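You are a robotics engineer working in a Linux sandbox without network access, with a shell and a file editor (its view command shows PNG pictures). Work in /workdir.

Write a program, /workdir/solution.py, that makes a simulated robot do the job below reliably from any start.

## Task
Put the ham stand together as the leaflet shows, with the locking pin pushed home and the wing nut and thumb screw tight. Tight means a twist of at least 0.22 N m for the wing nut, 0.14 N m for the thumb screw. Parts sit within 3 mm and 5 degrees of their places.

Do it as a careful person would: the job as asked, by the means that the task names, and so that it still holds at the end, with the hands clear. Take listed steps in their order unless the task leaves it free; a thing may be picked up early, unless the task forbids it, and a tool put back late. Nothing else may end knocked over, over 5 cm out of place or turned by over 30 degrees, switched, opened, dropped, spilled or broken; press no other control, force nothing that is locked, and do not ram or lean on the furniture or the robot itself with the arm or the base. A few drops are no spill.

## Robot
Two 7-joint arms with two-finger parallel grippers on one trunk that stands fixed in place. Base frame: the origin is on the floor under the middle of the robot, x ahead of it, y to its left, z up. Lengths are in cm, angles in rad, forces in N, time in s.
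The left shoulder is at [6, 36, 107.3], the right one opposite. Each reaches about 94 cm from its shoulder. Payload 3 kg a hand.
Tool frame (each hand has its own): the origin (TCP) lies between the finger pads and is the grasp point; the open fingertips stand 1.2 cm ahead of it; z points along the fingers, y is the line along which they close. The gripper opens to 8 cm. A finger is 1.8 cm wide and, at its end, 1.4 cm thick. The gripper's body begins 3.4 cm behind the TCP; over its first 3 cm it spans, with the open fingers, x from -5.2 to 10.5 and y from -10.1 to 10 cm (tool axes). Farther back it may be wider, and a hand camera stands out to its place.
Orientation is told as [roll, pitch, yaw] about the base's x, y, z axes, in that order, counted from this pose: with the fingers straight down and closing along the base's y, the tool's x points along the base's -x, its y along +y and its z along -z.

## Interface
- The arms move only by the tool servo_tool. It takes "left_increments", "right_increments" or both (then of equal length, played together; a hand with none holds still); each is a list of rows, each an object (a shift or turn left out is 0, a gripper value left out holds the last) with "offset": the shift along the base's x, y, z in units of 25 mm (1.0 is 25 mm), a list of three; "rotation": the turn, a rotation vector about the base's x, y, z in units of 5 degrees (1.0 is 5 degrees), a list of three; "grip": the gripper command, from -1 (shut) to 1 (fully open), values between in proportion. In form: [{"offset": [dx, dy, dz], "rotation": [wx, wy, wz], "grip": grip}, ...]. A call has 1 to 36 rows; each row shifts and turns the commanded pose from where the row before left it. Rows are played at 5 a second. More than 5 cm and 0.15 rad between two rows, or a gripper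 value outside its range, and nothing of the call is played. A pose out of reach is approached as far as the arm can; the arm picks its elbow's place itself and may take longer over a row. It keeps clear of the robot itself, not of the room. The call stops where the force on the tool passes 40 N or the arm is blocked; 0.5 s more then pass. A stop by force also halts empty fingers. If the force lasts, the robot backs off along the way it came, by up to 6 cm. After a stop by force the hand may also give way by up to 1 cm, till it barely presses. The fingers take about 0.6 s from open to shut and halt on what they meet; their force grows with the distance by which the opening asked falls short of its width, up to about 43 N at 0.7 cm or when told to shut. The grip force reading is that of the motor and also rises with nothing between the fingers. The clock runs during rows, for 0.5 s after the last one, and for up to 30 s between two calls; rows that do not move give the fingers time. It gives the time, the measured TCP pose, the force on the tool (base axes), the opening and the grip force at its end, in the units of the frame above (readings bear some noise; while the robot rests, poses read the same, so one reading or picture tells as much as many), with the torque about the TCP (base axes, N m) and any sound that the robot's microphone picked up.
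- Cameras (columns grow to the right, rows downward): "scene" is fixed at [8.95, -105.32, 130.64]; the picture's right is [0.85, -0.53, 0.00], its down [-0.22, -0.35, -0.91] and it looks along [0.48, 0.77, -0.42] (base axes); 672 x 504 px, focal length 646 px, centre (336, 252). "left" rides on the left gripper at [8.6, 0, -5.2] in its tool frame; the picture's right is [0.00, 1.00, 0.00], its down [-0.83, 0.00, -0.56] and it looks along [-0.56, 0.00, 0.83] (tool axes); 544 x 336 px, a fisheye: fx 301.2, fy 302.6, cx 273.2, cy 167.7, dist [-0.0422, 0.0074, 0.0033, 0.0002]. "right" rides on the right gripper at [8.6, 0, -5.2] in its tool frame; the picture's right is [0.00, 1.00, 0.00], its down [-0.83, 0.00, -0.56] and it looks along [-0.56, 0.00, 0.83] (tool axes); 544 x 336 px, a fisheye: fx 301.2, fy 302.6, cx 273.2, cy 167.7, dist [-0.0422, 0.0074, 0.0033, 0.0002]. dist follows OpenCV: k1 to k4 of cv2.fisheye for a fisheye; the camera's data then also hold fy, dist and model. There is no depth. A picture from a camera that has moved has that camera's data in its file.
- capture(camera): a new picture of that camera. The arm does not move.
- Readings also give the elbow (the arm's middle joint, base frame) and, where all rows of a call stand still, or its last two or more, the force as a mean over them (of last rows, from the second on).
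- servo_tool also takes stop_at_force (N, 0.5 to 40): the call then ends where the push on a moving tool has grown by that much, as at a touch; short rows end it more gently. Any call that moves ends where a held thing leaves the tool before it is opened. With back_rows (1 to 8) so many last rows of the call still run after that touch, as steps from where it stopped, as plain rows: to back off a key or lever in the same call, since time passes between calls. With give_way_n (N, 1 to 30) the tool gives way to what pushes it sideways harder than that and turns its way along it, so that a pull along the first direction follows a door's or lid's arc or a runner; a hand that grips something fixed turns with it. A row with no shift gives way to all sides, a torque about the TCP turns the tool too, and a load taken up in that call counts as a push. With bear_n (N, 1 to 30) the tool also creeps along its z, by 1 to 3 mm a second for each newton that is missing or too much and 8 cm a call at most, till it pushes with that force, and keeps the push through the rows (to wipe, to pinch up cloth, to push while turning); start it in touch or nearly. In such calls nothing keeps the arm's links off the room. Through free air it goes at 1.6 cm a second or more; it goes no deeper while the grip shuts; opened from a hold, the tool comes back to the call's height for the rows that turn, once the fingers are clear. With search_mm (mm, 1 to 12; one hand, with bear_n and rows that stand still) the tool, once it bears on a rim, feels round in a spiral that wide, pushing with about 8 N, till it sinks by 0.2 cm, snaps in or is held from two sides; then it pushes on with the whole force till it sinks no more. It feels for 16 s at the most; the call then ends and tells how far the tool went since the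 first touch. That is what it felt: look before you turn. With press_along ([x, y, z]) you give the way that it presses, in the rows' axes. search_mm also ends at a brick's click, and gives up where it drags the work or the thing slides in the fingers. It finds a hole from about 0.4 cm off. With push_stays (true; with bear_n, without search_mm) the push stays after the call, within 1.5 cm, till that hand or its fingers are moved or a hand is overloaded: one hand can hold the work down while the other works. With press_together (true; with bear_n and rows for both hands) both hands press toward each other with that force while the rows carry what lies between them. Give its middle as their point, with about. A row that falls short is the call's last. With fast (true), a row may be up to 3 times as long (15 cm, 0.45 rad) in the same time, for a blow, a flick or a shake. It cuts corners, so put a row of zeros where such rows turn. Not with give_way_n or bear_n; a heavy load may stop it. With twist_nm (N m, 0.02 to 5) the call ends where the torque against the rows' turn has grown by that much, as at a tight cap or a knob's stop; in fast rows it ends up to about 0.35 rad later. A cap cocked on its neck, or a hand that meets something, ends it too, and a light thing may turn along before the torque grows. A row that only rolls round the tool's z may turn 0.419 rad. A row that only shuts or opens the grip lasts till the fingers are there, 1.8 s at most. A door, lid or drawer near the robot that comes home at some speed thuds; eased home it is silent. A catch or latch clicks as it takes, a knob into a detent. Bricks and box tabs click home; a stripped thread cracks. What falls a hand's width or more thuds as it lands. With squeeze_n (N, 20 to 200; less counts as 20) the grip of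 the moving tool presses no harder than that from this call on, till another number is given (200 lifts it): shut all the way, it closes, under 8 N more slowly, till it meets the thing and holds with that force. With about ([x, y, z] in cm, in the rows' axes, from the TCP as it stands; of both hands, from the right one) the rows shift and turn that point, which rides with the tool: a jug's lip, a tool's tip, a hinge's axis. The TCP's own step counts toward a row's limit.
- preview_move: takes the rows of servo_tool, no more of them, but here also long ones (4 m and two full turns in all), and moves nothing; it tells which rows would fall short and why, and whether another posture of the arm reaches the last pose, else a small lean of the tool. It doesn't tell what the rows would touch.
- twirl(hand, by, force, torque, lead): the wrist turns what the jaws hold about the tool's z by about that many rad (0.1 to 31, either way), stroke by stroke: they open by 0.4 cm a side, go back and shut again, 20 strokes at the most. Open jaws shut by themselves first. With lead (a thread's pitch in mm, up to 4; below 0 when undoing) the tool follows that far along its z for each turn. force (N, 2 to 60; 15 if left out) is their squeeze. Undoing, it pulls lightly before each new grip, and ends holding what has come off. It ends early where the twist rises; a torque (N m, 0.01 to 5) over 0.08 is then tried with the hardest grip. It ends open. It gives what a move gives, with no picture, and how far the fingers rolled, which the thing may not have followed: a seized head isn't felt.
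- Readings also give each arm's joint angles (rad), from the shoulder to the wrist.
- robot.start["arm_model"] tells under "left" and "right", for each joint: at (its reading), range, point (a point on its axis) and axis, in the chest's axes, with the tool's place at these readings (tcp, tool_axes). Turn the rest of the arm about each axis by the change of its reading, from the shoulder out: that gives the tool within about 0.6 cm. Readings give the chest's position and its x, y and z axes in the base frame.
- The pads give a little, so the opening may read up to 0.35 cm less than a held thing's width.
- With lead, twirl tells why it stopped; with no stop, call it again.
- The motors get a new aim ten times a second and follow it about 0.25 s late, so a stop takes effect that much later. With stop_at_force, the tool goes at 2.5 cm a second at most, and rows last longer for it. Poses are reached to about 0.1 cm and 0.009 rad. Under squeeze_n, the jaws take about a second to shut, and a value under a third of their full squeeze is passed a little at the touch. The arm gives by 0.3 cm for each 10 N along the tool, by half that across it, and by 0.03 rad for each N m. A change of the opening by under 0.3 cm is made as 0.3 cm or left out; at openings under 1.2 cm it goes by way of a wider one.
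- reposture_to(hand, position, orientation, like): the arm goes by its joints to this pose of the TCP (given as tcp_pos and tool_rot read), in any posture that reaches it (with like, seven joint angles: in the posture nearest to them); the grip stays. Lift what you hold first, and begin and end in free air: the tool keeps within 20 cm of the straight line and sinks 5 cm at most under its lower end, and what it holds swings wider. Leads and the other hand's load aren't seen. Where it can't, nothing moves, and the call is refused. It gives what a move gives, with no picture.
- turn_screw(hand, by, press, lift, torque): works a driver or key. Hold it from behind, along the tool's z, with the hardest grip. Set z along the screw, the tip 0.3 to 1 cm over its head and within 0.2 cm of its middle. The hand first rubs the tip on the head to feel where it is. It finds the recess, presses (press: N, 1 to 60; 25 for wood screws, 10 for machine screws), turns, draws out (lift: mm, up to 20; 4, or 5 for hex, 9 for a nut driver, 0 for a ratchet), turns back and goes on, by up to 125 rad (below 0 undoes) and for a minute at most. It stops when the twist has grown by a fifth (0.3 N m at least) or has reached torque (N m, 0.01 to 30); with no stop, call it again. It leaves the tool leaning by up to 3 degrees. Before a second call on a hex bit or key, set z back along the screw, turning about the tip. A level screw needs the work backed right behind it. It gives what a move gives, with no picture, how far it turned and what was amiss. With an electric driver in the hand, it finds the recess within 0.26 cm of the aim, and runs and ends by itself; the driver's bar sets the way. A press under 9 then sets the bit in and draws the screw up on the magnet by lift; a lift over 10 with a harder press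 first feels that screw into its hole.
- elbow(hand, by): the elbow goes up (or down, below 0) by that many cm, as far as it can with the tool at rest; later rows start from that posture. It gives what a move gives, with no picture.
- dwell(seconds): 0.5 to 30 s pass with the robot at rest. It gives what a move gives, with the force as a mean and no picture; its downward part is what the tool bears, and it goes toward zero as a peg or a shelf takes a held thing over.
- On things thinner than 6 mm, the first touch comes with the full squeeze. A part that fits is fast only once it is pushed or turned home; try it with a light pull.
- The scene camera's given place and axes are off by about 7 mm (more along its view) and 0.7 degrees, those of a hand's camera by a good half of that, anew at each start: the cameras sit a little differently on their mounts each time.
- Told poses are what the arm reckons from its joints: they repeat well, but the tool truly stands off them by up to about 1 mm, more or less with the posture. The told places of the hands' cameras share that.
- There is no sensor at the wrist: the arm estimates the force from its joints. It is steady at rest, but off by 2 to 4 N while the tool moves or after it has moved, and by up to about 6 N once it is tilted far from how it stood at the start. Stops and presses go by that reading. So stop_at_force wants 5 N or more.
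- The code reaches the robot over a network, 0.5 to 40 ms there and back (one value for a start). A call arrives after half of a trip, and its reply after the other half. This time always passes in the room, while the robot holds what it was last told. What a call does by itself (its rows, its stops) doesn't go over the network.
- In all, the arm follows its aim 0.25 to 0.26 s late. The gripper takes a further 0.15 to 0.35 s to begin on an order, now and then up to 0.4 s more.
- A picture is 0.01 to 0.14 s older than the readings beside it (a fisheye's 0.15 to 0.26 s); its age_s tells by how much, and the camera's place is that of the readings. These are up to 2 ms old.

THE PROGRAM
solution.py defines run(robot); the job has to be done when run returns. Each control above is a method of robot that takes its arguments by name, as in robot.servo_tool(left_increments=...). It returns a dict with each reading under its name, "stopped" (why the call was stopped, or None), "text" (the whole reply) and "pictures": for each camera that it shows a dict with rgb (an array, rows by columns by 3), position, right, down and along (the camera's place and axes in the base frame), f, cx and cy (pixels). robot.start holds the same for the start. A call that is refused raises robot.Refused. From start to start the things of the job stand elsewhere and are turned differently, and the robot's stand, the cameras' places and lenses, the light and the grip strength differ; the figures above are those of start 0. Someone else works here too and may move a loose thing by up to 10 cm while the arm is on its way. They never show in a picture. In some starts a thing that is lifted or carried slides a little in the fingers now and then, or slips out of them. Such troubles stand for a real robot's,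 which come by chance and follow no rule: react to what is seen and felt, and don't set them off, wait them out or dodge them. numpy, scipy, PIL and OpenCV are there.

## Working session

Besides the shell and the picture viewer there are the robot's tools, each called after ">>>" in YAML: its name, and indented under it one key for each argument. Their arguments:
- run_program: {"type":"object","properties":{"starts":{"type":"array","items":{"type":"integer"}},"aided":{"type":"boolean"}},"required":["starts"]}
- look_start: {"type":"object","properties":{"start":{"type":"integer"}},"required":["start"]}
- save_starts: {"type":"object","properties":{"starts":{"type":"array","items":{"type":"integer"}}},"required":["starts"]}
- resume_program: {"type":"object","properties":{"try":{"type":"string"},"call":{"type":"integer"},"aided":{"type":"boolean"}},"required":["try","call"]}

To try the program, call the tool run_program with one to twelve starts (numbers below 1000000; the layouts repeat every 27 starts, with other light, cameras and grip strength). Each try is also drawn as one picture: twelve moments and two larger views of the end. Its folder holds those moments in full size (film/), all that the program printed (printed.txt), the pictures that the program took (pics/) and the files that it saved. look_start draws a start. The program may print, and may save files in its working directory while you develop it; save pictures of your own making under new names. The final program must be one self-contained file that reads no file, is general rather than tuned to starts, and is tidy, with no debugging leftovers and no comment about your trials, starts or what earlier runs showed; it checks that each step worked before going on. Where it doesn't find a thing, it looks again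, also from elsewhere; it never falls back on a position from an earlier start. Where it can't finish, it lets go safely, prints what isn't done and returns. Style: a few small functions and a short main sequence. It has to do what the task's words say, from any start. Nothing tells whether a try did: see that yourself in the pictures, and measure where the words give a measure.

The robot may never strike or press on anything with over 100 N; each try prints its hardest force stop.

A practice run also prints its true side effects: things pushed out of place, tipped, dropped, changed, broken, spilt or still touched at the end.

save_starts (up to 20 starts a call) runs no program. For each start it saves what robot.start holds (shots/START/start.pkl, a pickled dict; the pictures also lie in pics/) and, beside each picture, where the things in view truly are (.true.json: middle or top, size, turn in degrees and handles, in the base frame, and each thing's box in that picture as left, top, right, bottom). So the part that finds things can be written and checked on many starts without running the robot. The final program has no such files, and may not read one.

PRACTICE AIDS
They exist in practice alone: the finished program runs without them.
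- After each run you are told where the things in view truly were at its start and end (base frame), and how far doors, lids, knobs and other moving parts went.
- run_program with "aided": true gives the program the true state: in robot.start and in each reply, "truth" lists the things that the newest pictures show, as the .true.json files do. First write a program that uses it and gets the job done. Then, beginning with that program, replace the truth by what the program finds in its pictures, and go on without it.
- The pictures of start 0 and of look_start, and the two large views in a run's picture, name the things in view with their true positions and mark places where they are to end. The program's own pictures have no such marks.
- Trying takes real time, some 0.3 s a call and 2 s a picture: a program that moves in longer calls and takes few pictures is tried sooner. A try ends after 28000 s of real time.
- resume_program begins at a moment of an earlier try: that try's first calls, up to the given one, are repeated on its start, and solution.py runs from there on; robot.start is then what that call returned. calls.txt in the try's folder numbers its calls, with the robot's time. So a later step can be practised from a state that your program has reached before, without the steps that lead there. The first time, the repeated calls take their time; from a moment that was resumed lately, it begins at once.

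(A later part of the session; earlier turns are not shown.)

```bash
cd /workdir; cat src/c_arm.py
```

```text
# ---------------------------------------------------------------- the arms

MARGIN = 1.6
BACK = 4.


class Trouble(Exception):
    """A step did not work."""


class NoWay(Trouble):
    """An arm cannot get to a pose."""


class Thing:
    """A shape and where it is."""

    def __init__(self, name, shape, at):
        self.name, self.shape, self.pose = name, shape, at

    @property
    def middle(self):
        return carry(self.pose, self.shape.middle)

    def nudge(self, step):
        """Shifts it and turns it about its middle; an upright round part keeps its heading."""
        step = step * (1, 1, 1, 1, 1, self.shape.fold != ROUND or abs(self.pose[2, 2]) < .95)
        self.pose = nudge(self.pose @ shift(*self.shape.middle), step) @ shift(*-self.shape.middle)


def clearance(points, things, radii=0., far=3.):
    """For each set of points, or of balls, how far it stays from the things; no more than far is told."""
    flat, radii = points.reshape(-1, 3), np.broadcast_to(radii, points.shape[:-1]).ravel()
    least, low, high = np.full(len(flat), far), points.min(-2), points.max(-2)
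    reach = far + radii.max()
    for thing in things:
        corners = carry(thing.pose, thing.shape.corners)
        lo, hi = corners.min(0) - reach, corners.max(0) + reach
        near = np.flatnonzero(np.repeat(((high > lo) & (low < hi)).all(-1), points.shape[-2]))
        near = near[((flat[near] > lo) & (flat[near] < hi)).all(1)]
        if len(near):
            least[near] = np.minimum(least[near], thing.shape.depth(carry(inv(thing.pose), flat[near])) - radii[near])
    return least.reshape(points.shape[:-1]).min(-1)


def clearances(poses, points, things, far=3.):
    """The clearance of the same points at each of many poses."""
    return np.array([room for k in range(0, len(poses), 200) for room in clearance(carry(poses[k:k + 200], points), things, far=far)])


class Chain:
    """The kinematics of one arm, for many postures at once."""
    RADII = np.array([6.5, 5.5, 5.5, 6.5, 6.2, 6.5, 6.8, 6.8, 8.5])

    def __init__(self, start, side):
        model, chest = start['arm_model'][side], pose(start['chest position'], np.transpose(start['chest axes']))
        self.at, (self.low, self.high) = np.array(model['at']), np.transpose(model['range'])
        self.points, self.axes = carry(chest, model['point']), unit(np.array(model['axis']) @ chest[:3, :3].T)
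        self.tool, self.mirror = read_pose(start, side), np.sign(self.axes[0, 2])
        self.low, self.high = self.low + (.2, .1, 1.5, .55, .9, .9, .12), self.high - (.2, .1, 1.5, .15, .9, .15, .12)

    def forward(self, q):
        """The tool's poses, and a point and the axis of each joint."""
        frame, points, axes = np.tile(np.eye(4), (len(q), 1, 1)), [], []
        for point, axis, angle in zip(self.points, self.axes, (q - self.at).T[..., None, None]):
            points.append(carry(frame, point[None])[:, 0])
            axes.append(frame[:, :3, :3] @ axis)
            spin = np.zeros((4, 4))
            spin[:3] = np.c_[np.cross(np.eye(3), axis), np.cross(point, axis)]
            frame = frame @ (np.eye(4) + np.sin(angle) * spin + (1 - np.cos(angle)) * (spin @ spin))
        return frame @ self.tool, np.stack(points, 1), np.stack(axes, 1)

    def seed(self, tools):
        """Elbow-up postures that point the arm at the tools and roll the hand like them."""
        way = tools[:, :3, 3] - 20 * tools[:, :3, 2] - self.points[0]
        q = np.tile([0, .4, 0, 1.7, 0, 1.5, 0], (len(tools), 1))
        q[:, 0] = np.arctan2(way[:, 1], way[:, 0]) * self.mirror
        now, _, axes = self.forward(q)
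        spin = tools[:, :3, :3] @ np.swapaxes(now[:, :3, :3], 1, 2)
        sine = (axes[:, 6] * np.cross(np.swapaxes(now[:, :3, :3], 1, 2), np.swapaxes(tools[:, :3, :3], 1, 2)).sum(1)).sum(1)
        cosine = np.trace(spin, axis1=1, axis2=2) - (now[:, :3, 2] * tools[:, :3, 2]).sum(1)
        middle = (self.low[6] + self.high[6]) / 2
        q[:, 6] = (np.arctan2(sine, cosine) - middle + np.pi) % (2 * np.pi) + middle - np.pi
        return q

    def solve(self, tools, q=None, pull=.1, rounds=16):
        """Postures that come nearest to the tool poses, and the strain in each: infinite where it falls short."""
        q = self.seed(tools) if q is None else np.array(np.broadcast_to(q, (len(tools), 7)))
        for left in range(rounds, -1, -1):
            now, points, axes = self.forward(q)
            miss = np.c_[(tools - now)[:, :3, 3] / 30, np.cross(now[:, :3, :3], tools[:, :3, :3], axis=1).sum(2) / 2]
            if left:
                rates = np.concatenate([np.cross(axes, now[:, None, :3, 3] - points) / 30, axes], 2)
                ease = -pull * (left > 4) * q * (0, 0, 1, 0, .5, 0, 0)
                wanted = miss - (ease[:, None] @ rates)[:, 0]
                rates = rates * np.where((q <= self.low) | (q >= self.high), .1 if left % 4 else 1, 1)[..., None]
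                step = ease + (rates @ np.linalg.solve(np.swapaxes(rates, 1, 2) @ rates + .003 * np.eye(6), wanted[..., None]))[..., 0]
                q = (q + step / np.maximum(1, abs(step).max(1, keepdims=True) / .4)).clip(self.low, self.high)
        room = np.minimum(q - self.low, self.high - q)
        strain = ((1 - room / .4).clip(0) ** 2).sum(1) + .3 * (q[:, 2] ** 2 + q[:, 4] ** 2)
        facing = (now[:, :3, :3] * tools[:, :3, :3]).sum((1, 2)) > 2
        return q, np.where((np.linalg.norm(miss, axis=1) < .003) & facing, strain, np.inf)

    def balls(self, q):
        """Where the balls lie that enclose the wrist and the forearm."""
        tool, points, axes = self.forward(q)
        forearm = [points[:, 5] + self.mirror * (inward * axes[:, 5] - back * axes[:, 4])
                   for back, inward in ((0, 0), (0, 7.5), (9, 6.5), (19, 2), (28, 0))]
        return np.stack([tool[:, :3, 3] - back * tool[:, :3, 2] for back in (14, 19, 25)] + forearm + [points[:, 3]], 1)


def read_pose(reply, side):
    return pose(reply[side + '_tcp_pos'], Rotation.from_euler('xyz', reply[side + '_tool_rot']).as_matrix()) @ turn(Y, 180)


def row_for(a, b):
    step = gap(a, b)
    return dict(offset=list(step[:3] / 2.5), rotation=list(np.degrees(step[3:]) / 5))


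def jaws(width):
    return dict(grip=float(np.clip(width / 4 - 1, -1, 1)))


class Arm:
    """One arm: its latest readings, what it holds, and its moves."""

    def __init__(self, robot, side):
        self.robot, self.side, self.chain = robot, side, Chain(robot.start, side)
        self.aim = self.held = self.hold = self.leg = None
        self.shunned = []
        self.note(robot.start)
        lens = robot.start['pictures'][side]
        self.mount = inv(self.tool) @ pose(lens['position'], Rotation.from_matrix(np.c_[lens['right'], lens['down'], lens['along']]).as_matrix())

    def note(self, reply):
        side = self.side
        self.tool, self.width = read_pose(reply, side), reply[side + '_grip_width']
        self.joints = np.array(reply[side + '_joint angles'])
        self.swung = abs(self.joints[2])
        if self.swung > np.pi / 2:      # the same posture, told with the upper arm not rolled over
            self.joints[:3] = self.joints[:3] * (1, -1, 1) - np.pi * np.sign(self.joints[:3]) * (1, 0, 1)
        if self.held:
            self.held.pose = self.tool @ self.hold
            if self.width < self.leg.grasp.width - .55:
                name, self.held = self.held.name, None
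                raise Trouble('the %s has slipped out' % name)
        return reply

    def play(self, rows, **options):
        return self.note(self.robot.servo_tool(**{self.side + '_increments': rows}, **options))

    def follow(self, poses, **options):
        """Takes the tool through poses that lie a row apart.  Tells why it was stopped, if it was."""
        for first in range(0, len(poses), 36):
            piece = list(poses[first:first + 36])
            rows = [row_for(a, b) for a, b in zip([self.tool if first == 0 else poses[first - 1]] + piece, piece)]
            stopped = self.play(rows, **options)['stopped']
            if stopped:
                return stopped

    def move(self, to, step=2., **options):
        """A straight move."""
        return self.follow(between([self.tool, to], step), **options)

    def settle(self, to):
        """Goes to a pose near by as exactly as the joints' steps allow."""
        for _ in range(5):
            self.move(to, step=.4)
            if apart(self.tool, to)[0] < .045:
                break

    def bear(self, way, newtons, rows=8, **options):
        """Creeps on till the hand pushes with a force."""
        return self.play([{}] * rows, bear_n=newtons, press_along=list(way), **options)

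    def twist(self, count):
        """The torque about the upright, as a mean of some readings at rest."""
        return np.mean([self.robot.dwell(seconds=.5)[self.side + '_wrist_torque'][2] for _ in range(count)])

    def roll(self, degrees, before=(), after=(), **options):
        """Turns the tool clockwise about the upright."""
        count = int(abs(degrees) / 8) + 1
        return self.play([*before, *[row_for(np.eye(4), turn(Z, -degrees / count))] * count, *after], **options)['stopped']

    def wrist_room(self):
        """How many degrees the tool can still roll about its own z: back and on."""
        return sorted(np.degrees(self.chain.mirror * (limit[6] - self.joints[6])) for limit in (self.chain.low, self.chain.high))

    def grip(self, width, **options):
        return self.play([jaws(width), {}], **options)['stopped']

    def body(self, tool=None):
        """This arm as a thing in the other one's way: as it stands, or as it would at a tool pose, with some margin."""
        tool, q, margin = (self.tool, self.joints[None], 0) if tool is None else (tool, self.chain.solve(tool[None])[0], 1)
        balls = carry(inv(tool), self.chain.balls(q)[0])
        cube = lathe((.5, -1), (1.05, -.45), (1.05, .45), (.5, 1), n=8)
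        bodies = HAND + [carry(finger, body) for finger in fingers(self.width) for body in FINGER]
        return Thing(self.side + ' arm', Solid(bodies + [at + r * cube for at, r in zip(balls, self.chain.RADII + margin)]), tool)

    def room(self, q, things, tools=None, width=None):
        """The clearance of the arm, and of what it holds, in each of these postures."""
        points = hand_points(self.width if width is None else width)
        if self.held:
            points = np.vstack([points, carry(self.hold, self.held.shape.skin)])
        tools = self.chain.forward(q)[0] if tools is None else tools
        return np.minimum(clearances(tools, points, things), clearance(self.chain.balls(q), things, self.chain.RADII))

    def route(self, to, end, things):
        """The shortest clear chain of straight joint moves to a posture, by way of postures round both ends and high between them."""
        scattered = np.random.default_rng(0).normal((-.5, 0, 1), 1, (60, 3)) * np.linspace(1.5, 9, 60)[:, None]
        offsets = np.vstack([np.outer((3, 6, 10, 15, 22, 30), Z), scattered])
        middle = (self.joints + end) / 2
        high = shift(-8, 0, 20) @ self.chain.forward(middle[None])[0][0]
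        nodes = np.vstack([self.chain.solve(np.array([shift(*offset) @ at for offset in offsets[::k]]), q)[0]
                           for at, q, k in ((self.tool, self.joints, 1), (to, end, 1), (high, middle, 3))])
        nodes = np.vstack([self.joints, end, nodes[self.room(nodes, things) > MARGIN]])
        rooms = self.room(nodes, things)
        rooms[:2] -= .1 + abs(rooms[:2]) / 2
        lengths = np.linalg.norm((nodes[:, None] - nodes) * (1, 1, .7, .7, .4, .4, .2), axis=2) + .1
        if self.held:       # should it slip, it must not fall far nor off the table
            x, _, z = self.chain.forward(nodes)[0][:, :3, 3].T
            risk = (z - z[:2].min()).clip(0) / 8 + (x[:2].min() + 2 - x).clip(0) / 2
            lengths *= 1 + risk[:, None] + risk

        @functools.cache
        def clear(a, b):
            way = abs(nodes[b] - nodes[a]).max()
            share = np.linspace(0, 1, int(way / .03) + 3)
            needed = np.minimum(np.minimum(rooms[a] + 3 * way * share, rooms[b] + 3 * way * (1 - share)), MARGIN - .1)
            q = nodes[a] + share[:, None] * (nodes[b] - nodes[a])
            return all((self.room(q[k::3], things) >= needed[k::3]).all() for k in (1, 0, 2))

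        for _ in range(600):
            before, path = dijkstra(lengths, indices=0, return_predecessors=True)[1], [1]
            if before[1] < 0:
                break
            while path[0]:
                path.insert(0, before[path[0]])
            edges = sorted(zip(path, path[1:]), key=lambda edge: rooms[list(edge)].min())
            blocked = next((edge for edge in edges if not clear(*edge)), None)
            if not blocked:
                return nodes[path]
            lengths[blocked] = 0
            lengths[:, [node for node in blocked if node > 1]] *= 1.1
        raise NoWay('the %s arm finds no free way' % self.side)

    def travel(self, to, things):
        """Goes to a pose round whatever is in the way."""
        for _ in range(3):
            (end,), (strain,) = self.chain.solve(to[None], self.chain.solve((to @ shift(z=BACK))[None])[0], pull=0)
            if np.isinf(strain):
                raise NoWay('the %s arm cannot reach' % self.side)
            corners, poses = self.route(to, end, things), [self.tool]
            for a, b in zip(corners, corners[1:]):
                tools = self.chain.forward(np.linspace(a, b, 30))[0]
                errors = np.linspace(gap(tools[0], poses[-1]), gap(tools[-1], to) * (b == end).all(), 30)
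                poses += between([nudge(*pair) for pair in zip(tools, errors)], 3.)
            stopped = self.follow(poses[1:])
            if stopped:
                raise Trouble(stopped)
            distance, angle = apart(self.tool, to)
            if distance < .4 and angle < 2:
                return
        raise NoWay('the %s arm falls short' % self.side)


def between(poses, step):
    """Poses along a path, at most step cm and 7 degrees apart and closer at its ends; the first is left out."""
    steps = np.array([gap(a, b) for a, b in zip(poses, poses[1:])])
    along = np.r_[0, np.cumsum(np.maximum(np.linalg.norm(steps[:, :3], axis=1) / step, np.linalg.norm(steps[:, 3:], axis=1) / .12) + 1e-6)]
    for count in itertools.count(max(1, int(along[-1]))):
        pace = np.minimum(np.minimum(np.arange(count) + 1, count - np.arange(count)) * max(.3, .6 / step), 1)
        if pace.sum() >= along[-1]:
            break
    places = np.interp(np.cumsum(pace) / pace.sum() * along[-1], along, np.arange(len(poses)))
    return [nudge(poses[k], steps[k] * (place - k)) for place in places for k in [min(int(place), len(steps) - 1)]]
```

```bash
cd /workdir; cat src/a_geo.py src/d_see.py
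```

```text
"""Puts the ham stand together as its leaflet shows.  Lengths in cm; a pose is a 4 x 4 matrix."""
import collections
import contextlib
import functools
import itertools
import operator

import cv2
import numpy as np
from scipy.sparse.csgraph import dijkstra
from scipy.spatial import ConvexHull
from scipy.spatial.transform import Rotation

X, Y, Z = np.eye(3)
first_of = operator.itemgetter(0)


# ---------------------------------------------------------------- poses

def pose(at=(0, 0, 0), axes=None):
    out = np.eye(4)
    out[:3, 3] = at
    if axes is not None:
        out[:3, :3] = axes
    return out


def shift(x=0., y=0., z=0.):
    return pose((x, y, z))


def turn(axis, degrees):
    return pose(axes=Rotation.from_rotvec(unit(axis) * np.radians(degrees)).as_matrix())


@functools.cache
def turns(fold):
    """The turns about z after which a thing of so many folds looks alike."""
    return np.array([turn(Z, 360 * k / fold) for k in range(fold)])


def unit(v):
    return v / (np.linalg.norm(v, axis=-1, keepdims=True) + 1e-12)


def inv(p):
    return np.linalg.inv(p)


def carry(p, points):
    """Points given in the frame of a pose, or of each of many poses, in the outer frame."""
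    at = p[..., :3, 3]
    return np.asarray(points) @ np.swapaxes(p[..., :3, :3], -1, -2) + (at if p.ndim == 2 else at[..., None, :])


def nudge(p, step):
    """The pose shifted by step[:3] and turned about its own origin by the rotation vector step[3:]."""
    return pose(p[:3, 3] + step[:3], Rotation.from_rotvec(step[3:]).as_matrix() @ p[:3, :3])


def gap(a, b):
    """The step that nudges pose a into pose b."""
    return np.r_[b[:3, 3] - a[:3, 3], Rotation.from_matrix(b[:3, :3] @ a[:3, :3].T).as_rotvec()]


def apart(a, b):
    """Distance in cm and angle in degrees between two poses."""
    step = gap(a, b)
    return np.linalg.norm(step[:3]), np.degrees(np.linalg.norm(step[3:]))


def heading(p):
    return np.degrees(np.arctan2(p[1, 0], p[0, 0]))


def flat(p, height):
    """The pose made level, at a height."""
    return shift(*p[:2, 3], height) @ turn(Z, heading(p))


# ---------------------------------------------------------------- shapes

def box(x0, x1, y0, y1, z0, z1):
    return np.array(list(itertools.product((x0, x1), (y0, y1), (z0, z1))), float)


def lathe(*profile, at=np.eye(4), n=24):
    """A round body about z from (radius, height) pairs."""
    a = (np.arange(n) + .5) * 2 * np.pi / n
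    return carry(at, np.vstack([np.c_[r * np.cos(a), r * np.sin(a), np.full(n, h)] for r, h in profile]))


def prism(axis, lo, hi, *outline):
    """An outline in the other two axes, drawn out along one axis."""
    return np.array([np.insert(np.array(p, float), axis, w) for p in outline for w in (lo, hi)])


def skin(corners, step):
    """Points spread over the surface of a convex body."""
    hull = ConvexHull(corners)
    points = [hull.points[hull.vertices]]
    for triangle in hull.points[hull.simplices]:
        n = int(np.ptp(triangle, axis=0).max() / step * 2) + 1
        points.append(np.array([(i, j, n - i - j) for i in range(n + 1) for j in range(n + 1 - i)]) @ triangle / n)
    points = np.vstack(points)
    return points[np.unique(np.floor(points / step), axis=0, return_index=True)[1]]


class Convex:
    def __init__(self, points):
        self.hull = ConvexHull(points)
        self.planes = self.hull.equations[np.unique(self.hull.equations.round(4) + 0., axis=0, return_index=True)[1]]

    def depth(self, points):
        """How far points lie outside (above 0) or inside."""
        return (points @ self.planes[:, :3].T + self.planes[:, 3]).max(-1)

    def span(self, points, rays):
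        """Where rays enter and leave."""
        out = points @ self.planes[:, :3].T + self.planes[:, 3]
        rate = rays @ self.planes[:, :3].T + 1e-9
        t = -out / rate
        return np.where(rate < 0, t, 0).max(1).clip(0), np.where(rate > 0, t, 1e9).min(1)

    def edges(self, step):
        """Rows of place, direction, the normals of both faces and the length that the row stands for."""
        hull = self.hull
        for face, (corners, others) in enumerate(zip(hull.simplices, hull.neighbors)):
            for k, other in enumerate(others):
                m, n = hull.equations[[face, other], :3]
                if face < other and m @ n < .9995:
                    a, b = hull.points[np.delete(corners, k)]
                    count = max(1, round(np.linalg.norm(b - a) / step))
                    for t in (np.arange(count) + .5) / count:
                        yield np.r_[a + t * (b - a), unit(b - a), m, n, np.linalg.norm(b - a) / count]


class Solid:
    """Convex bodies less convex hollows."""

    def __init__(self, bodies, hollows=()):
        self.bodies, self.hollows = [Convex(b) for b in bodies], [Convex(h) for h in hollows]
        self.corners = np.vstack(bodies)
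        self.low, self.high = self.corners.min(0), self.corners.max(0)
        self.middle = (self.low + self.high) / 2
        self.radius = np.linalg.norm(self.corners - self.middle, axis=1).max()

    def depth(self, points):
        depth = np.min([b.depth(points) for b in self.bodies], 0)
        return np.max([depth] + [-h.depth(points) for h in self.hollows], 0)

    def hides(self, points, eye):
        rays = unit(eye - points)
        start = points + .04 * rays
        hollows = [h.span(start, rays) for h in self.hollows]
        hidden = np.zeros(len(points), bool)
        for body in self.bodies:
            enter, leave = body.span(start, rays)
            for lo, hi in hollows * 2:
                enter = np.where((lo <= enter + .01) & (hi > enter), hi, enter)
            hidden |= (leave > enter + .02) & (enter < np.linalg.norm(eye - points, axis=1))
        return hidden


class Shape(Solid):
    """A solid with the edges that a camera can see of it."""
    fold = 1

    def __init__(self, bodies, hollows=(), step=.3):
        super().__init__(bodies, hollows)
        rows = np.array([row for c in self.bodies + self.hollows for row in c.edges(step)])
        at, way, m = rows[:, :3], rows[:, 3:6], rows[:, 6:9]
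        ring = [at + .015 * (np.cos(a) * m + np.sin(a) * np.cross(way, m)) for a in np.arange(.05, 6.3, np.pi / 18)]
        filled = np.mean([self.depth(p) < 0 for p in ring], 0)
        sharp = abs(filled - .5) > .07
        keep = (filled > .02) & (filled < .98) & (sharp | ((m * rows[:, 9:12]).sum(1) > .85))
        self.rows, self.sharp = rows[keep], sharp[keep]

    def outline(self, eye):
        """The edge rows seen from a place in the shape's own frame."""
        toward = eye - self.rows[:, :3]
        rim = ((toward * self.rows[:, 6:9]).sum(1) > 0) != ((toward * self.rows[:, 9:12]).sum(1) > 0)
        rows = self.rows[self.sharp | rim]
        return rows[~self.hides(rows[:, :3], eye)]



# ---------------------------------------------------------------- seeing

FAINT, UNSEEN, SEEN, SURE = .22, .26, .32, .42
DICE = np.random.default_rng(0).normal(size=(1500, 6)) * np.linspace(0, 1, 1500)[:, None] ** .15


class View:
    """A picture from a hand's camera, taken at rest."""

    def __init__(self, arm):
        arm.note(arm.robot.dwell(seconds=.5))
        self.lens = arm.robot.capture(camera=arm.side)['pictures'][arm.side]
        self.arm, self.tool, self.error = arm, arm.tool, np.zeros(6)
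        self.blinds = [Thing('finger', FINGER_SOLID, arm.tool @ finger) for finger in fingers(arm.width)]
        self.image = cv2.GaussianBlur(255 * (self.lens['rgb'].astype(np.float32) / 255) ** 1.5, (0, 0), .7)
        self.size = np.array(self.image.shape[1::-1])
        self.discount([])

    @property
    def camera(self):
        return nudge(self.tool @ self.arm.mount, self.error) if self.error.any() else self.tool @ self.arm.mount

    def project(self, x, y, z):
        """The columns and rows of points that are given in the camera's frame."""
        lens, r = self.lens, np.sqrt(x * x + y * y) + 1e-6
        angle = np.arctan2(r, z)
        square, bent = np.minimum(angle, 1.3) ** 2, 0
        for k in lens['dist'][::-1]:
            bent = (bent + float(k)) * square
        bent = (bent + 1) * angle / r
        return x * bent * float(lens['f']) + float(lens['cx']), y * bent * float(lens['fy']) + float(lens['cy'])

    def pixels(self, points):
        return np.stack(self.project(*carry(inv(self.camera), points).T), -1)

    def covers(self, points, margin):
        pixels = self.pixels(points)
        return ((pixels > -margin) & (pixels < self.size - 1 + margin)).all(-1)

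    def sees(self, points, others):
        """Which of the points are in the picture and not hidden."""
        eye, seen = self.camera[:3, 3], self.covers(points, -4)
        rays = unit(points - eye)
        for other in list(others) + self.blinds:
            to = other.middle - eye
            near = np.flatnonzero(seen & (to @ to - (rays @ to) ** 2 < other.shape.radius ** 2))
            if len(near):
                back = inv(other.pose)
                seen[near] = ~other.shape.hides(carry(back, points[near]), carry(back, eye))
        return seen

    def outline(self, thing, others=None):
        """The points of a thing's edges that it and the others don't hide, their pixels, the edges' normals and lengths."""
        rows = thing.shape.outline(carry(inv(thing.pose), self.camera[:3, 3]))
        if others is not None:
            rows = rows[self.sees(carry(thing.pose, rows[:, :3]), [other for other in others if other is not thing])]
        points = carry(thing.pose, rows[:, :3])
        pixels = self.pixels(points)
        along = (self.pixels(points + .01 * rows[:, 3:6] @ thing.pose[:3, :3].T) - pixels) * 100
        return points, pixels, unit(along)[:, ::-1] * (1, -1), np.linalg.norm(along, axis=1) * rows[:, 12]

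    def offsets(self, pixels, normals, reach):
        """How far along each normal the picture has its edge, and how clear that is, from 0 to 1."""
        steps = np.arange(-reach - 1, reach + 1.01, .5)
        lines = pixels[:, None] + steps[:, None] * normals[:, None]
        lines = [(lines + k * normals[:, None, ::-1] * (1, -1)).astype(np.float32) for k in (-1, 0, 1)]
        profile = np.mean([cv2.remap(self.image, line, None, cv2.INTER_LINEAR, borderMode=cv2.BORDER_REPLICATE) for line in lines], 0)
        slope = np.linalg.norm(profile[:, 2:] - profile[:, :-2], axis=2) / (2 * np.sqrt(profile.mean((1, 2)) + 8))[:, None]
        peak = (slope[:, 1:-1] >= slope[:, :-2]) & (slope[:, 1:-1] > slope[:, 2:])
        merit = peak * np.sqrt(slope[:, 1:-1]) * np.exp(-(steps[2:-2] / reach) ** 2)
        row, best = np.arange(len(pixels)), merit.argmax(1)
        a, b, c = (slope[row, best + k] for k in range(3))
        offset = steps[best + 2] + (.25 * (a - c) / np.minimum(a - 2 * b + c, -1e-6)).clip(-.5, .5)
        return offset, (merit[row, best] > 0) * (b > .12) * b / (b + .4)

    def discount(self, things):
        """Leaves what these things cover out of the edge maps; of a wide slab, only its rim."""
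        self.maps, self.covered = {}, np.zeros(self.size[::-1], np.uint8)
        for thing in things + self.blinds:
            for body in thing.shape.bodies:
                corners = carry(thing.pose, body.hull.points)
                if body.hull.area > 1000:
                    _, pixels, normals, lengths = self.outline(thing, [])
                    ends = pixels[:, None] + (lengths[:, None] * normals[:, ::-1] * (1, -1))[:, None] * [[-.5], [.5]]
                    cv2.polylines(self.covered, ends.round().astype(np.int32), False, 1, 2)
                elif self.covers(corners, 20).any():
                    rim = cv2.convexHull(self.pixels(corners).round().astype(np.int32))
                    cv2.polylines(cv2.fillConvexPoly(self.covered, rim, 1), [rim], True, 1, 2)

    def edge_maps(self, reach):
        """For eight directions: how much more of such an edge lies within reach of a pixel than is usual there."""
        if reach not in self.maps:
            rows, columns = np.gradient(self.image, axis=(0, 1))
            square = ((columns + 1j * rows) ** 2).sum(2) / (cv2.blur(self.image.mean(2), (9, 9)) + 8)
            slope, angle = np.sqrt(abs(square)).astype(np.float32), np.angle(square) / 2
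            grid, across = np.mgrid[:self.size[1], :self.size[0]][::-1], np.array([np.cos(angle), np.sin(angle)])
            crest = np.all([slope >= cv2.remap(slope, *(grid + k * across).astype(np.float32), cv2.INTER_LINEAR) for k in (1, -1)], 0)
            maps, crest = [], crest & (self.covered == 0)
            for way in np.arange(8) * np.pi / 8:
                edges = crest * (slope > .12) * slope / (slope + .4) * np.exp(-6 * np.sin(angle - way) ** 2)
                near = cv2.dilate(edges.astype(np.float32), cv2.getStructuringElement(cv2.MORPH_ELLIPSE, (2 * reach - 1,) * 2))
                maps.append(cv2.GaussianBlur(near, (0, 0), .3 + reach / 3) - .7 * cv2.GaussianBlur(near, (0, 0), 4 * reach) - .03)
            self.maps[reach] = np.pad((np.float16(maps) * (self.covered == 0))[:, 2:-2, 2:-2], ((0, 0), (2, 2), (2, 2)))
        return self.maps[reach]

    def matches(self, thing, steps, blur, count, others=None):
        """The edge maps' values at so many points of a thing's outline, after each of many small steps of it."""
        points, _, normals, lengths = self.outline(thing, others)
        if lengths.sum() < 20:
            return np.zeros((len(steps), 0), np.float32)
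        picks = np.searchsorted(np.cumsum(lengths), np.arange(.5, count) / count * lengths.sum())
        points, ways = points[picks], np.round(np.arctan2(*normals[picks].T[::-1]) * 8 / np.pi).astype(np.int32) % 8
        back, (width, height) = inv(self.camera), map(int, self.size)
        maps = self.edge_maps(int(np.clip(blur * self.lens['f'] / np.linalg.norm(carry(back, thing.middle)) + 1, 2, 5)))
        rates = np.concatenate([np.tile(np.eye(3)[:, None], (1, count, 1)), np.cross(np.eye(3)[:, None], points - thing.middle)])
        rates = np.concatenate([rates @ back[:3, :3].T, carry(back, points)[None]]).transpose(2, 0, 1)
        columns, rows = self.project(*np.c_[steps, np.ones(len(steps))].astype(np.float32) @ rates.astype(np.float32))
        columns, rows = ((at + .5).clip(0, most - 1).astype(np.int32) for at, most in ((columns, width), (rows, height)))
        return maps.take((ways * height + rows) * width + columns)


def merits(thing, steps, views, *options):
    """How strongly the pictures speak for a thing after each of many steps."""
    values = np.hstack([np.zeros((len(steps), 0), np.float32)] + [view.matches(thing, steps, *options) for view in views])
    return values.sum(1) / np.sqrt((values != 0).sum(1) + 40)


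def search(shape, poses, spots, step, views, count):
    """So many different poses, out of all poses at all spots, in which a shape matches the pictures best."""
    found, best = [], []
    cells = np.unique(np.floor((spots - spots.min(0, initial=1e3)) / max(13, 1.2 * shape.radius)), axis=0, return_inverse=True)[1]
    for near in (spots[cells == cell] for cell in set(cells)):
        seeing = [view for view in views if view.covers(near, 0).any()]
        for at in poses:
            scores = merits(Thing('', shape, shift(*near.mean(0)) @ at), np.c_[near - near.mean(0), 0 * near], seeing, .6 * step, 40)
            found += [(scores[k], near[k], at) for k in np.argsort(-scores)[:3]]
    for _, spot, at in sorted(found, key=first_of, reverse=True):
        if all(mismatch(shape, shift(*spot) @ at, other) > 2.5 * step for other in best):
            best.append(shift(*spot) @ at)
            if len(best) == count:
                break
    return best


def mismatch(shape, a, b):
    """How far at most the corners of a shape in one pose are from any in another."""
    corners = shape.corners[::1 + len(shape.corners) // 24]
    return np.linalg.norm(carry(a, corners)[:, None] - carry(b, shape.corners), axis=2).min(1).max()


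def spread(shifts, turns, frame=np.eye(4)):
    """How far a pose may be off: cm along the axes of a frame and degrees about them."""
    return np.kron(np.eye(2), frame[:3, :3]) * np.r_[np.broadcast_to(shifts, 3), np.radians(np.broadcast_to(turns, 3))]


def rough_fit(thing, loose, views, others):
    """Moves a thing, within its spread, to about where its edges match the pictures best."""
    x = np.zeros(6)
    for scale in (1.3, .6, .3):
        steps = scale * DICE
        scores = merits(thing, steps @ loose.T, views, .3 * scale * abs(loose[:3]).max(), 100, others) - .03 * ((x + steps) ** 2).sum(1)
        x += steps[scores.argmax()]
        thing.nudge(loose @ steps[scores.argmax()])


def fit(loose, views, others, reaches=(4, 3, 2, 1.5), calibrate=False):
    """Moves things, given with their spreads, until their edges lie on those in the pictures.

    Each outline may look a little swollen, and the cameras' mounts are fitted too if asked.
    Tells for each thing how well it agrees, from 0 to 1; one that is out of sight gets a middling score.
    """
    arms = list(dict.fromkeys(view.arm for view in views)) if calibrate else []
    spreads = dict(loose) | {view: spread(.04, .05) for view in views[len(views) == 1:]} | {arm: spread(.5, .6) for arm in arms}
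    columns = {key: slice(6 * k, 6 * k + 6) for k, key in enumerate(spreads)}
    x, scores = np.zeros(6 * len(spreads) + len(loose)), np.full(len(loose), UNSEEN)
    for reach in reaches:
        parts = []
        for view, (k, thing) in itertools.product(views, enumerate(loose)):
            points, pixels, normals, lengths = view.outline(thing, others)
            if len(points):
                pull = np.stack([((view.pixels(points + .01 * e) - pixels) * normals).sum(1) * 100 for e in np.eye(3)], 1)
                rates = np.zeros((len(points), len(x)))
                rates[:, -1 - k] = .6 * np.tanh(((pixels - pixels.mean(0)) * normals).sum(1) / 3)
                about_eye = -np.c_[pull, np.cross(points - view.camera[:3, 3], pull)]
                for key, rate in ((thing, np.c_[pull, np.cross(points - thing.middle, pull)]), (view, about_eye),
                                  (view.arm, about_eye @ np.kron(np.eye(2), view.tool[:3, :3]))):
                    if key in spreads:
                        rates[:, columns[key]] = rate @ spreads[key]
                parts.append((rates, *view.offsets(pixels, normals, reach), np.minimum(lengths / 4, 1), np.full(len(points), k)))
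        if not parts:
            break
        rates, offsets, clear, lengths, owners = map(np.concatenate, zip(*parts))
        step = np.zeros(len(x))
        for _ in range(6):
            weights = clear * lengths / (1 + ((offsets - rates @ step) / (reach / 3)) ** 2) ** 2
            step = np.linalg.solve(rates.T @ (rates * weights[:, None]) + np.eye(len(x)), rates.T @ (weights * offsets) - x)
        x[:-len(loose)] += step[:-len(loose)]
        for key in spreads:
            change = spreads[key] @ step[columns[key]]
            if key in loose:
                key.nudge(change)
            elif key in arms:
                key.mount = nudge(key.mount, change)
            else:
                key.error = key.error + change
        hits = clear * lengths * np.exp(-(offsets - rates @ step) ** 2)
        scores = (np.bincount(owners, hits, len(loose)) + 8 * UNSEEN) / (np.bincount(owners, lengths, len(loose)) + 8)
    for view in views:
        view.error = np.zeros(6)
    return scores
```

```bash
cd /workdir; cat x22.py; OMP_NUM_THREADS=1 python x22.py 039 2>&1 | cut -c1-200 | head -90; cat sol_dev.py | head -150; cat build.py
```

```text
import glob,re,sys
for r in sorted(glob.glob('runs/%s*/trace.txt'%sys.argv[1])):
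    T=open(r).read(); T=T[T.find('INSTALL wing'):T.find('INSTALL thumb')]
    for w in re.findall(r'wring (\w)\w+ (tilt \d+)(.*?)wrung (\w+) \[\((.*?),',T,re.S):
        tw=[(float(a),float(b)) for a,b in re.findall(r'twist \d (\S+) (\S+)',w[2])]; f=re.search(r'shut \w+ \S+ (\S+)',w[2]).group(1)
        print(r[14:17],w[0],w[1],'F'+f,'w%.1f'%tw[-1][1],' '.join('%.2f'%(a-tw[0][0]) for a,_ in tw[1:]),w[3],re.search(r'\[\((.*?),',w[2]).group(1),w[4])
217 r tilt 10 F40.7 w3.6 0.21 0.17 0.32 0.37 0.50 0.54 True 9.0 -15.0
221 l tilt 10 F43.8 w3.6 0.07 0.04 0.00 0.04 0.07 0.08 0.00 0.07 False -162.0 165.0
221 r tilt 0 F43.8 w1.5 -0.04 -0.02 -0.02 -0.06 -0.06 -0.01 0.02 -0.04 False 165.0 130.0
221 r tilt 1 F43.5 w1.6 0.29 0.28 0.35 0.35 0.41 0.43 0.53 True -12.0 -38.0
223 r tilt 10 F34.7 w1.6 0.44 0.48 True -17.0 -28.0
225 r tilt 10 F23.6 w3.9 0.22 0.36 0.36 0.35 0.36 0.29 0.31 0.25 False 14.0 3.0
225 r tilt 10 F24.5 w3.9 0.31 0.32 0.14 0.14 0.06 0.06 0.12 0.01 False 4.0 1.0
225 r tilt 10 F24.3 w3.9 0.29 0.23 0.16 0.12 0.04 0.02 0.04 -0.01 False -4.0 -5.0
225 r tilt 10 F24.0 w3.8 0.27 0.24 0.24 0.17 0.27 0.20 0.09 0.12 False -5.0 -6.0
225 r tilt 0 F24.2 w2.3 0.67 0.70 True -7.0 -15.0
226 l tilt 10 F31.1 w1.5 -0.10 0.12 0.01 -0.04 -0.12 0.00 0.02 -0.04 False 118.0 76.0
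226 l tilt 16 F30.2 w1.4 -0.04 0.06 0.13 0.02 -0.04 0.22 0.10 0.13 False 76.0 0.0
226 l tilt 10 F31.0 w1.6 0.33 0.30 0.51 0.45 True 156.0 138.0
227 r tilt 10 F44.3 w1.6 0.56 0.47 True -24.0 -34.0
231 r tilt 10 F27.3 w3.9 0.20 0.36 0.30 0.30 0.04 0.28 0.36 0.26 False 3.0 -8.0
231 r tilt 1 F27.3 w3.9 0.38 0.32 0.45 0.54 True -8.0 -10.0
232 l tilt 20 F26.5 w3.9 0.19 0.23 0.11 -0.04 0.11 0.04 0.07 0.14 False 41.0 30.0
232 l tilt 10 F25.8 w3.8 0.14 0.03 0.10 0.14 0.09 0.10 0.04 0.09 False 31.0 29.0
232 l tilt 20 F25.7 w3.9 0.17 0.13 0.21 0.21 0.27 0.21 0.25 0.21 False 39.0 28.0
232 l tilt 10 F25.6 w3.8 0.33 0.35 0.45 0.37 0.39 0.30 0.27 0.25 False 28.0 26.0
232 l tilt 10 F25.1 w3.9 0.42 0.39 0.49 0.32 0.32 0.30 0.30 0.28 False 28.0 21.0
232 l tilt 10 F25.7 w3.9 0.31 0.22 0.22 0.17 0.17 0.12 0.26 0.22 False 21.0 19.0
232 l tilt 10 F26.3 w3.9 0.49 0.23 0.15 0.08 0.27 0.15 0.05 -0.05 False 21.0 16.0
232 l tilt 10 F25.8 w3.9 0.20 0.25 0.27 0.22 0.25 0.17 0.09 0.05 False 17.0 15.0
232 r tilt 10 F25.9 w3.9 0.39 0.42 0.53 0.38 0.28 0.20 0.12 0.07 False 15.0 13.0
232 r tilt 10 F26.1 w3.9 0.34 0.40 0.29 0.38 0.21 0.23 0.43 0.23 False 13.0 11.0
232 r tilt 10 F25.9 w3.9 0.43 0.19 0.19 0.09 0.24 0.23 0.39 0.25 False 12.0 9.0
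232 r tilt 10 F26.4 w2.3 1.08 1.38 True 10.0 1.0
233 l tilt 20 F31.9 w1.5 0.00 0.00 -0.05 -0.14 -0.14 -0.01 -0.04 0.04 False -149.0 133.0
233 r tilt 0 F32.2 w1.6 -0.01 0.00 -0.12 -0.02 -0.02 0.07 -0.06 0.06 False 133.0 97.0
233 l tilt 10 F31.8 w3.6 0.09 0.15 0.22 0.32 0.40 0.49 0.58 True -1.0 -30.0
236 r tilt 10 F25.0 w1.7 0.42 0.54 True -54.0 -64.0
242 r tilt 0 F24.9 w1.6 0.31 0.30 0.39 0.46 0.55 True -9.0 -27.0
import sys; sys.path.insert(0,'/workdir')
from dv import *
core.ATTEMPTS=4
@go
def run(robot): core.run(robot)
import sys,glob
files=sorted(glob.glob('/workdir/src/*.py'))
src=''.join(open(f).read() for f in files)
open('/workdir/core.py','w').write(src)
if 'final' in sys.argv: open('/workdir/solution.py','w').write(src)
```

```bash
cd /workdir; cat dv.py | head -120; ls runs | tail -15
```

```text
"dev only: runs core.run with a trace file, snapshots and a picture log"
from harness import *
import harness,builtins
TR=open('trace.txt','w',buffering=1); T0=time.time()
def tr(*a):
    r=CUR.get('robot'); builtins.print('%4d %4.0f %4.0f'%(r.n,r.last.get('clock',0),time.time()-T0) if r else '',*a,file=TR)
harness.print=tr
def both(*a): tr(*a); builtins.print(CUR['robot'].n,*a)
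core.print=both
def wrap(o,name,pre=None,post=None):
    f=getattr(o,name)
    def g(*a,**k):
        x=pre(*a,**k) if pre else None
        r=f(*a,**k)
        if post: post(r,x,*a,**k)
        return r
    setattr(o,name,g)
def terr(t):
    c=[np.array(x['centre']) for x in CUR['robot'].last.get('truth') or [] if NAMES.get(x['name']) and NAMES[x['name']] in t.name]
    return str(min((t.middle-x for x in c),key=np.linalg.norm).round(1)) if c else ''
def fmt(g): return '%s %s'%(g[:3].round(2),np.degrees(g[3:]).round(1))
def postm(r,x,bench,loose,views,*a):
    if sys._getframe(2).f_code.co_name not in('guesses','confirm') and not(sys._getframe(2).f_code.co_name in('inspect','slide_base') and (any(t.shape is NUT for t in loose) or len(loose)==1) and r[0]<.42):
        for t,sc,b in zip(loose,r,x): tr('    fit@%s v%d %s %.2f d%s e%s'%(sys._getframe(2).f_code.co_name,len(LOG)-1,t.name,sc,fmt(gap(b@shift(*t.shape.middle),t.pose@shift(*t.shape.middle))),terr(t)))
wrap(Bench,'measure',lambda b,loose,*a,**k:[t.pose for t in loose],postm)
wrap(Bench,'__init__',lambda b,r:CUR.update(bench=b))
def prepick(bench,leg,part): tr('  pick',part.name,leg.arm.side,'cost %.1f w%.2f'%(leg.cost,leg.grasp.width),'at',leg.grasp.tool[:3,3].round(2),'z',leg.grasp.tool[:3,2].round(2),'to',leg.target.pose[:3,3].round())
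wrap(core,'pick',prepick,lambda r,x,b,leg,p:tr('   held',leg.arm.width,'tilt %.0f'%np.degrees(np.arccos(-leg.arm.tool[2,2].clip(-1,1)))))
wrap(core,'lower',None,lambda r,x,arm,goal,over:tr('   lowered',fmt(gap(goal,arm.held.pose))))
def postbear(r,x,arm,*a,**k): tr('   bear',arm.side,a[1],k.get('search_mm',''),fmt(gap(x,arm.tool)),[r[s+'_contact_force'] for s in('left','right') if s+'_contact_force' in r and (s==arm.side or CUR.get('tag')=='pin')],np.round(offset(CUR['bench'],arm.held),2) if arm.held else '')
wrap(Arm,'bear',lambda arm,*a,**k:arm.tool,postbear)
wrap(Arm,'twist',None,lambda r,x,arm,n:n>1 and tr('   twist',n,round(r,2),arm.width,tyaw(CUR['tag'][:4])))
def tyaw(w): return [(t['yaw'],t['centre'][2]) for t in CUR['robot'].last.get('truth') or [] if w in t['name']]
wrap(Arm,'roll',lambda arm,*a,**k:arm.tool,lambda r,x,arm,deg,*a,**k:deg>0 and tr('   stroke %.0f of %d w%.2f'%(apart(x,arm.tool)[1],deg,arm.width),CUR['robot'].last[arm.side+'_contact_force'],CUR['robot'].last[arm.side+'_wrist_torque'][2],tyaw('wing')))
wrap(core,'wring',lambda arm,t:tr('   wring',arm.side,'tilt %.0f heading %.0f'%(np.degrees(np.arccos(-arm.tool[2,2].clip(-1,1))),heading(arm.tool)+90),tyaw(CUR['tag'][:4])),lambda r,x,arm,t:tr('   wrung',r,tyaw(CUR['tag'][:4])))
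wrap(Arm,'grip',None,lambda r,x,arm,w,**k:w==0 and tr('   shut',arm.side,arm.width,CUR['robot'].last[arm.side+'_finger_force'],CUR['robot'].last[arm.side+'_contact_force']))
wrap(core,'inspect',None,lambda r,x,b,arm,p,*a,**k:tr('   inspected',np.round(offset(b,p),2)))
wrap(core,'take_stock',lambda *a:tr('stock',a[1:]),lambda r,x,b,*a:snap(CUR['robot'],b,'stock'))
wrap(core,'scrutinize',None,lambda r,x,b,p,*a:tr('   close',p.name,round(r[0],2),r[1][:3,3].round(1)))
wrap(core,'calibrate',None,lambda r,x,b,v:tr('   cal',r.round(2),' '.join(t.name[:3]+terr(t) for t in b.things.values())))
wrap(core,'let_go',lambda b:(tr('   at',' '.join('%s:%d'%(f.name,f.lineno) for f in traceback.extract_tb(sys.exc_info()[2]) if f.name!='g')),snap(CUR['robot'],b,'trouble')))
def preinstall(b,name): CUR.update(tag=name); tr('INSTALL',name)
def postinstall(r,x,b,name): snap(CUR['robot'],b,name)
wrap(core,'install',preinstall,postinstall)
def restore(robot,run,n):
    "the stock of an earlier try of the same start"
    b=unsnap(robot,run,n); robot.n=0; CUR['bench']=b; b.known=dict(b.things)
    for a in b.arms: a.note(robot.start)
    return b
def go(f):
    def run(robot):
        CUR['robot']=robot=Robot(robot); CUR['tag']='none'
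        try: f(robot)
        except Exception: both(traceback.format_exc()[-900:])
        finally: pickle.dump(LOG,open('log.pkl','wb')); both('clock %.0f real %.0f'%(robot.last.get('clock',0),time.time()-T0))
    return run
038_start207
038_start211
038_start212
039_start217
039_start221
039_start223
039_start225
039_start226
039_start227
039_start229
039_start231
039_start232
039_start233
039_start236
039_start242
```

```bash
cd /workdir; sed -e "s/T=T\[T.find('INSTALL wing'):T.find('INSTALL thumb')\]/T=T[T.find('INSTALL thumb'):]/" x22.py > x23.py; python x23.py 039 | cut -c1-160; python x23.py 037 | cut -c1-160
```

```text
217 r tilt 1 F40.8 w2.8 0.73 0.75 True 178.0 177.0
221 r tilt 1 F44.3 w2.8 0.78 0.60 True 94.0 92.0
223 r tilt 0 F33.6 w2.8 0.56 0.70 True 84.0 81.0
225 r tilt 1 F23.4 w2.9 0.51 0.51 True 85.0 84.0
226 r tilt 1 F30.8 w2.9 0.65 0.59 True -117.0 -120.0
227 r tilt 1 F43.7 w2.8 0.63 0.61 True 52.0 50.0
231 r tilt 1 F26.8 w2.9 0.48 0.17 0.55 0.59 True -84.0 -86.0
232 r tilt 1 F26.5 w2.9 0.56 0.32 True 4.0 2.0
233 r tilt 0 F31.5 w2.8 0.54 0.44 True -124.0 -126.0
236 r tilt 1 F25.0 w2.9 0.53 0.39 True -22.0 -23.0
242 r tilt 1 F25.2 w2.8 0.44 0.50 True -85.0 -85.0
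170 r tilt 1 F33.0 w2.8 0.08 0.29 0.44 0.52 True -174.0 -178.0
186 r tilt 1 F35.1 w2.9 0.59 0.63 True -96.0 -97.0
ctx13: run 038 = first final (keep/final_v1.py), unaided 203 FAIL (screw on floor), 212/207/211 ok. sol_dev.py = dev wrapper.
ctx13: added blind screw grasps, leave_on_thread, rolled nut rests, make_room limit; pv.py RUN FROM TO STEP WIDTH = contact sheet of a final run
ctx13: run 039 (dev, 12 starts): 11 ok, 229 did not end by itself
```

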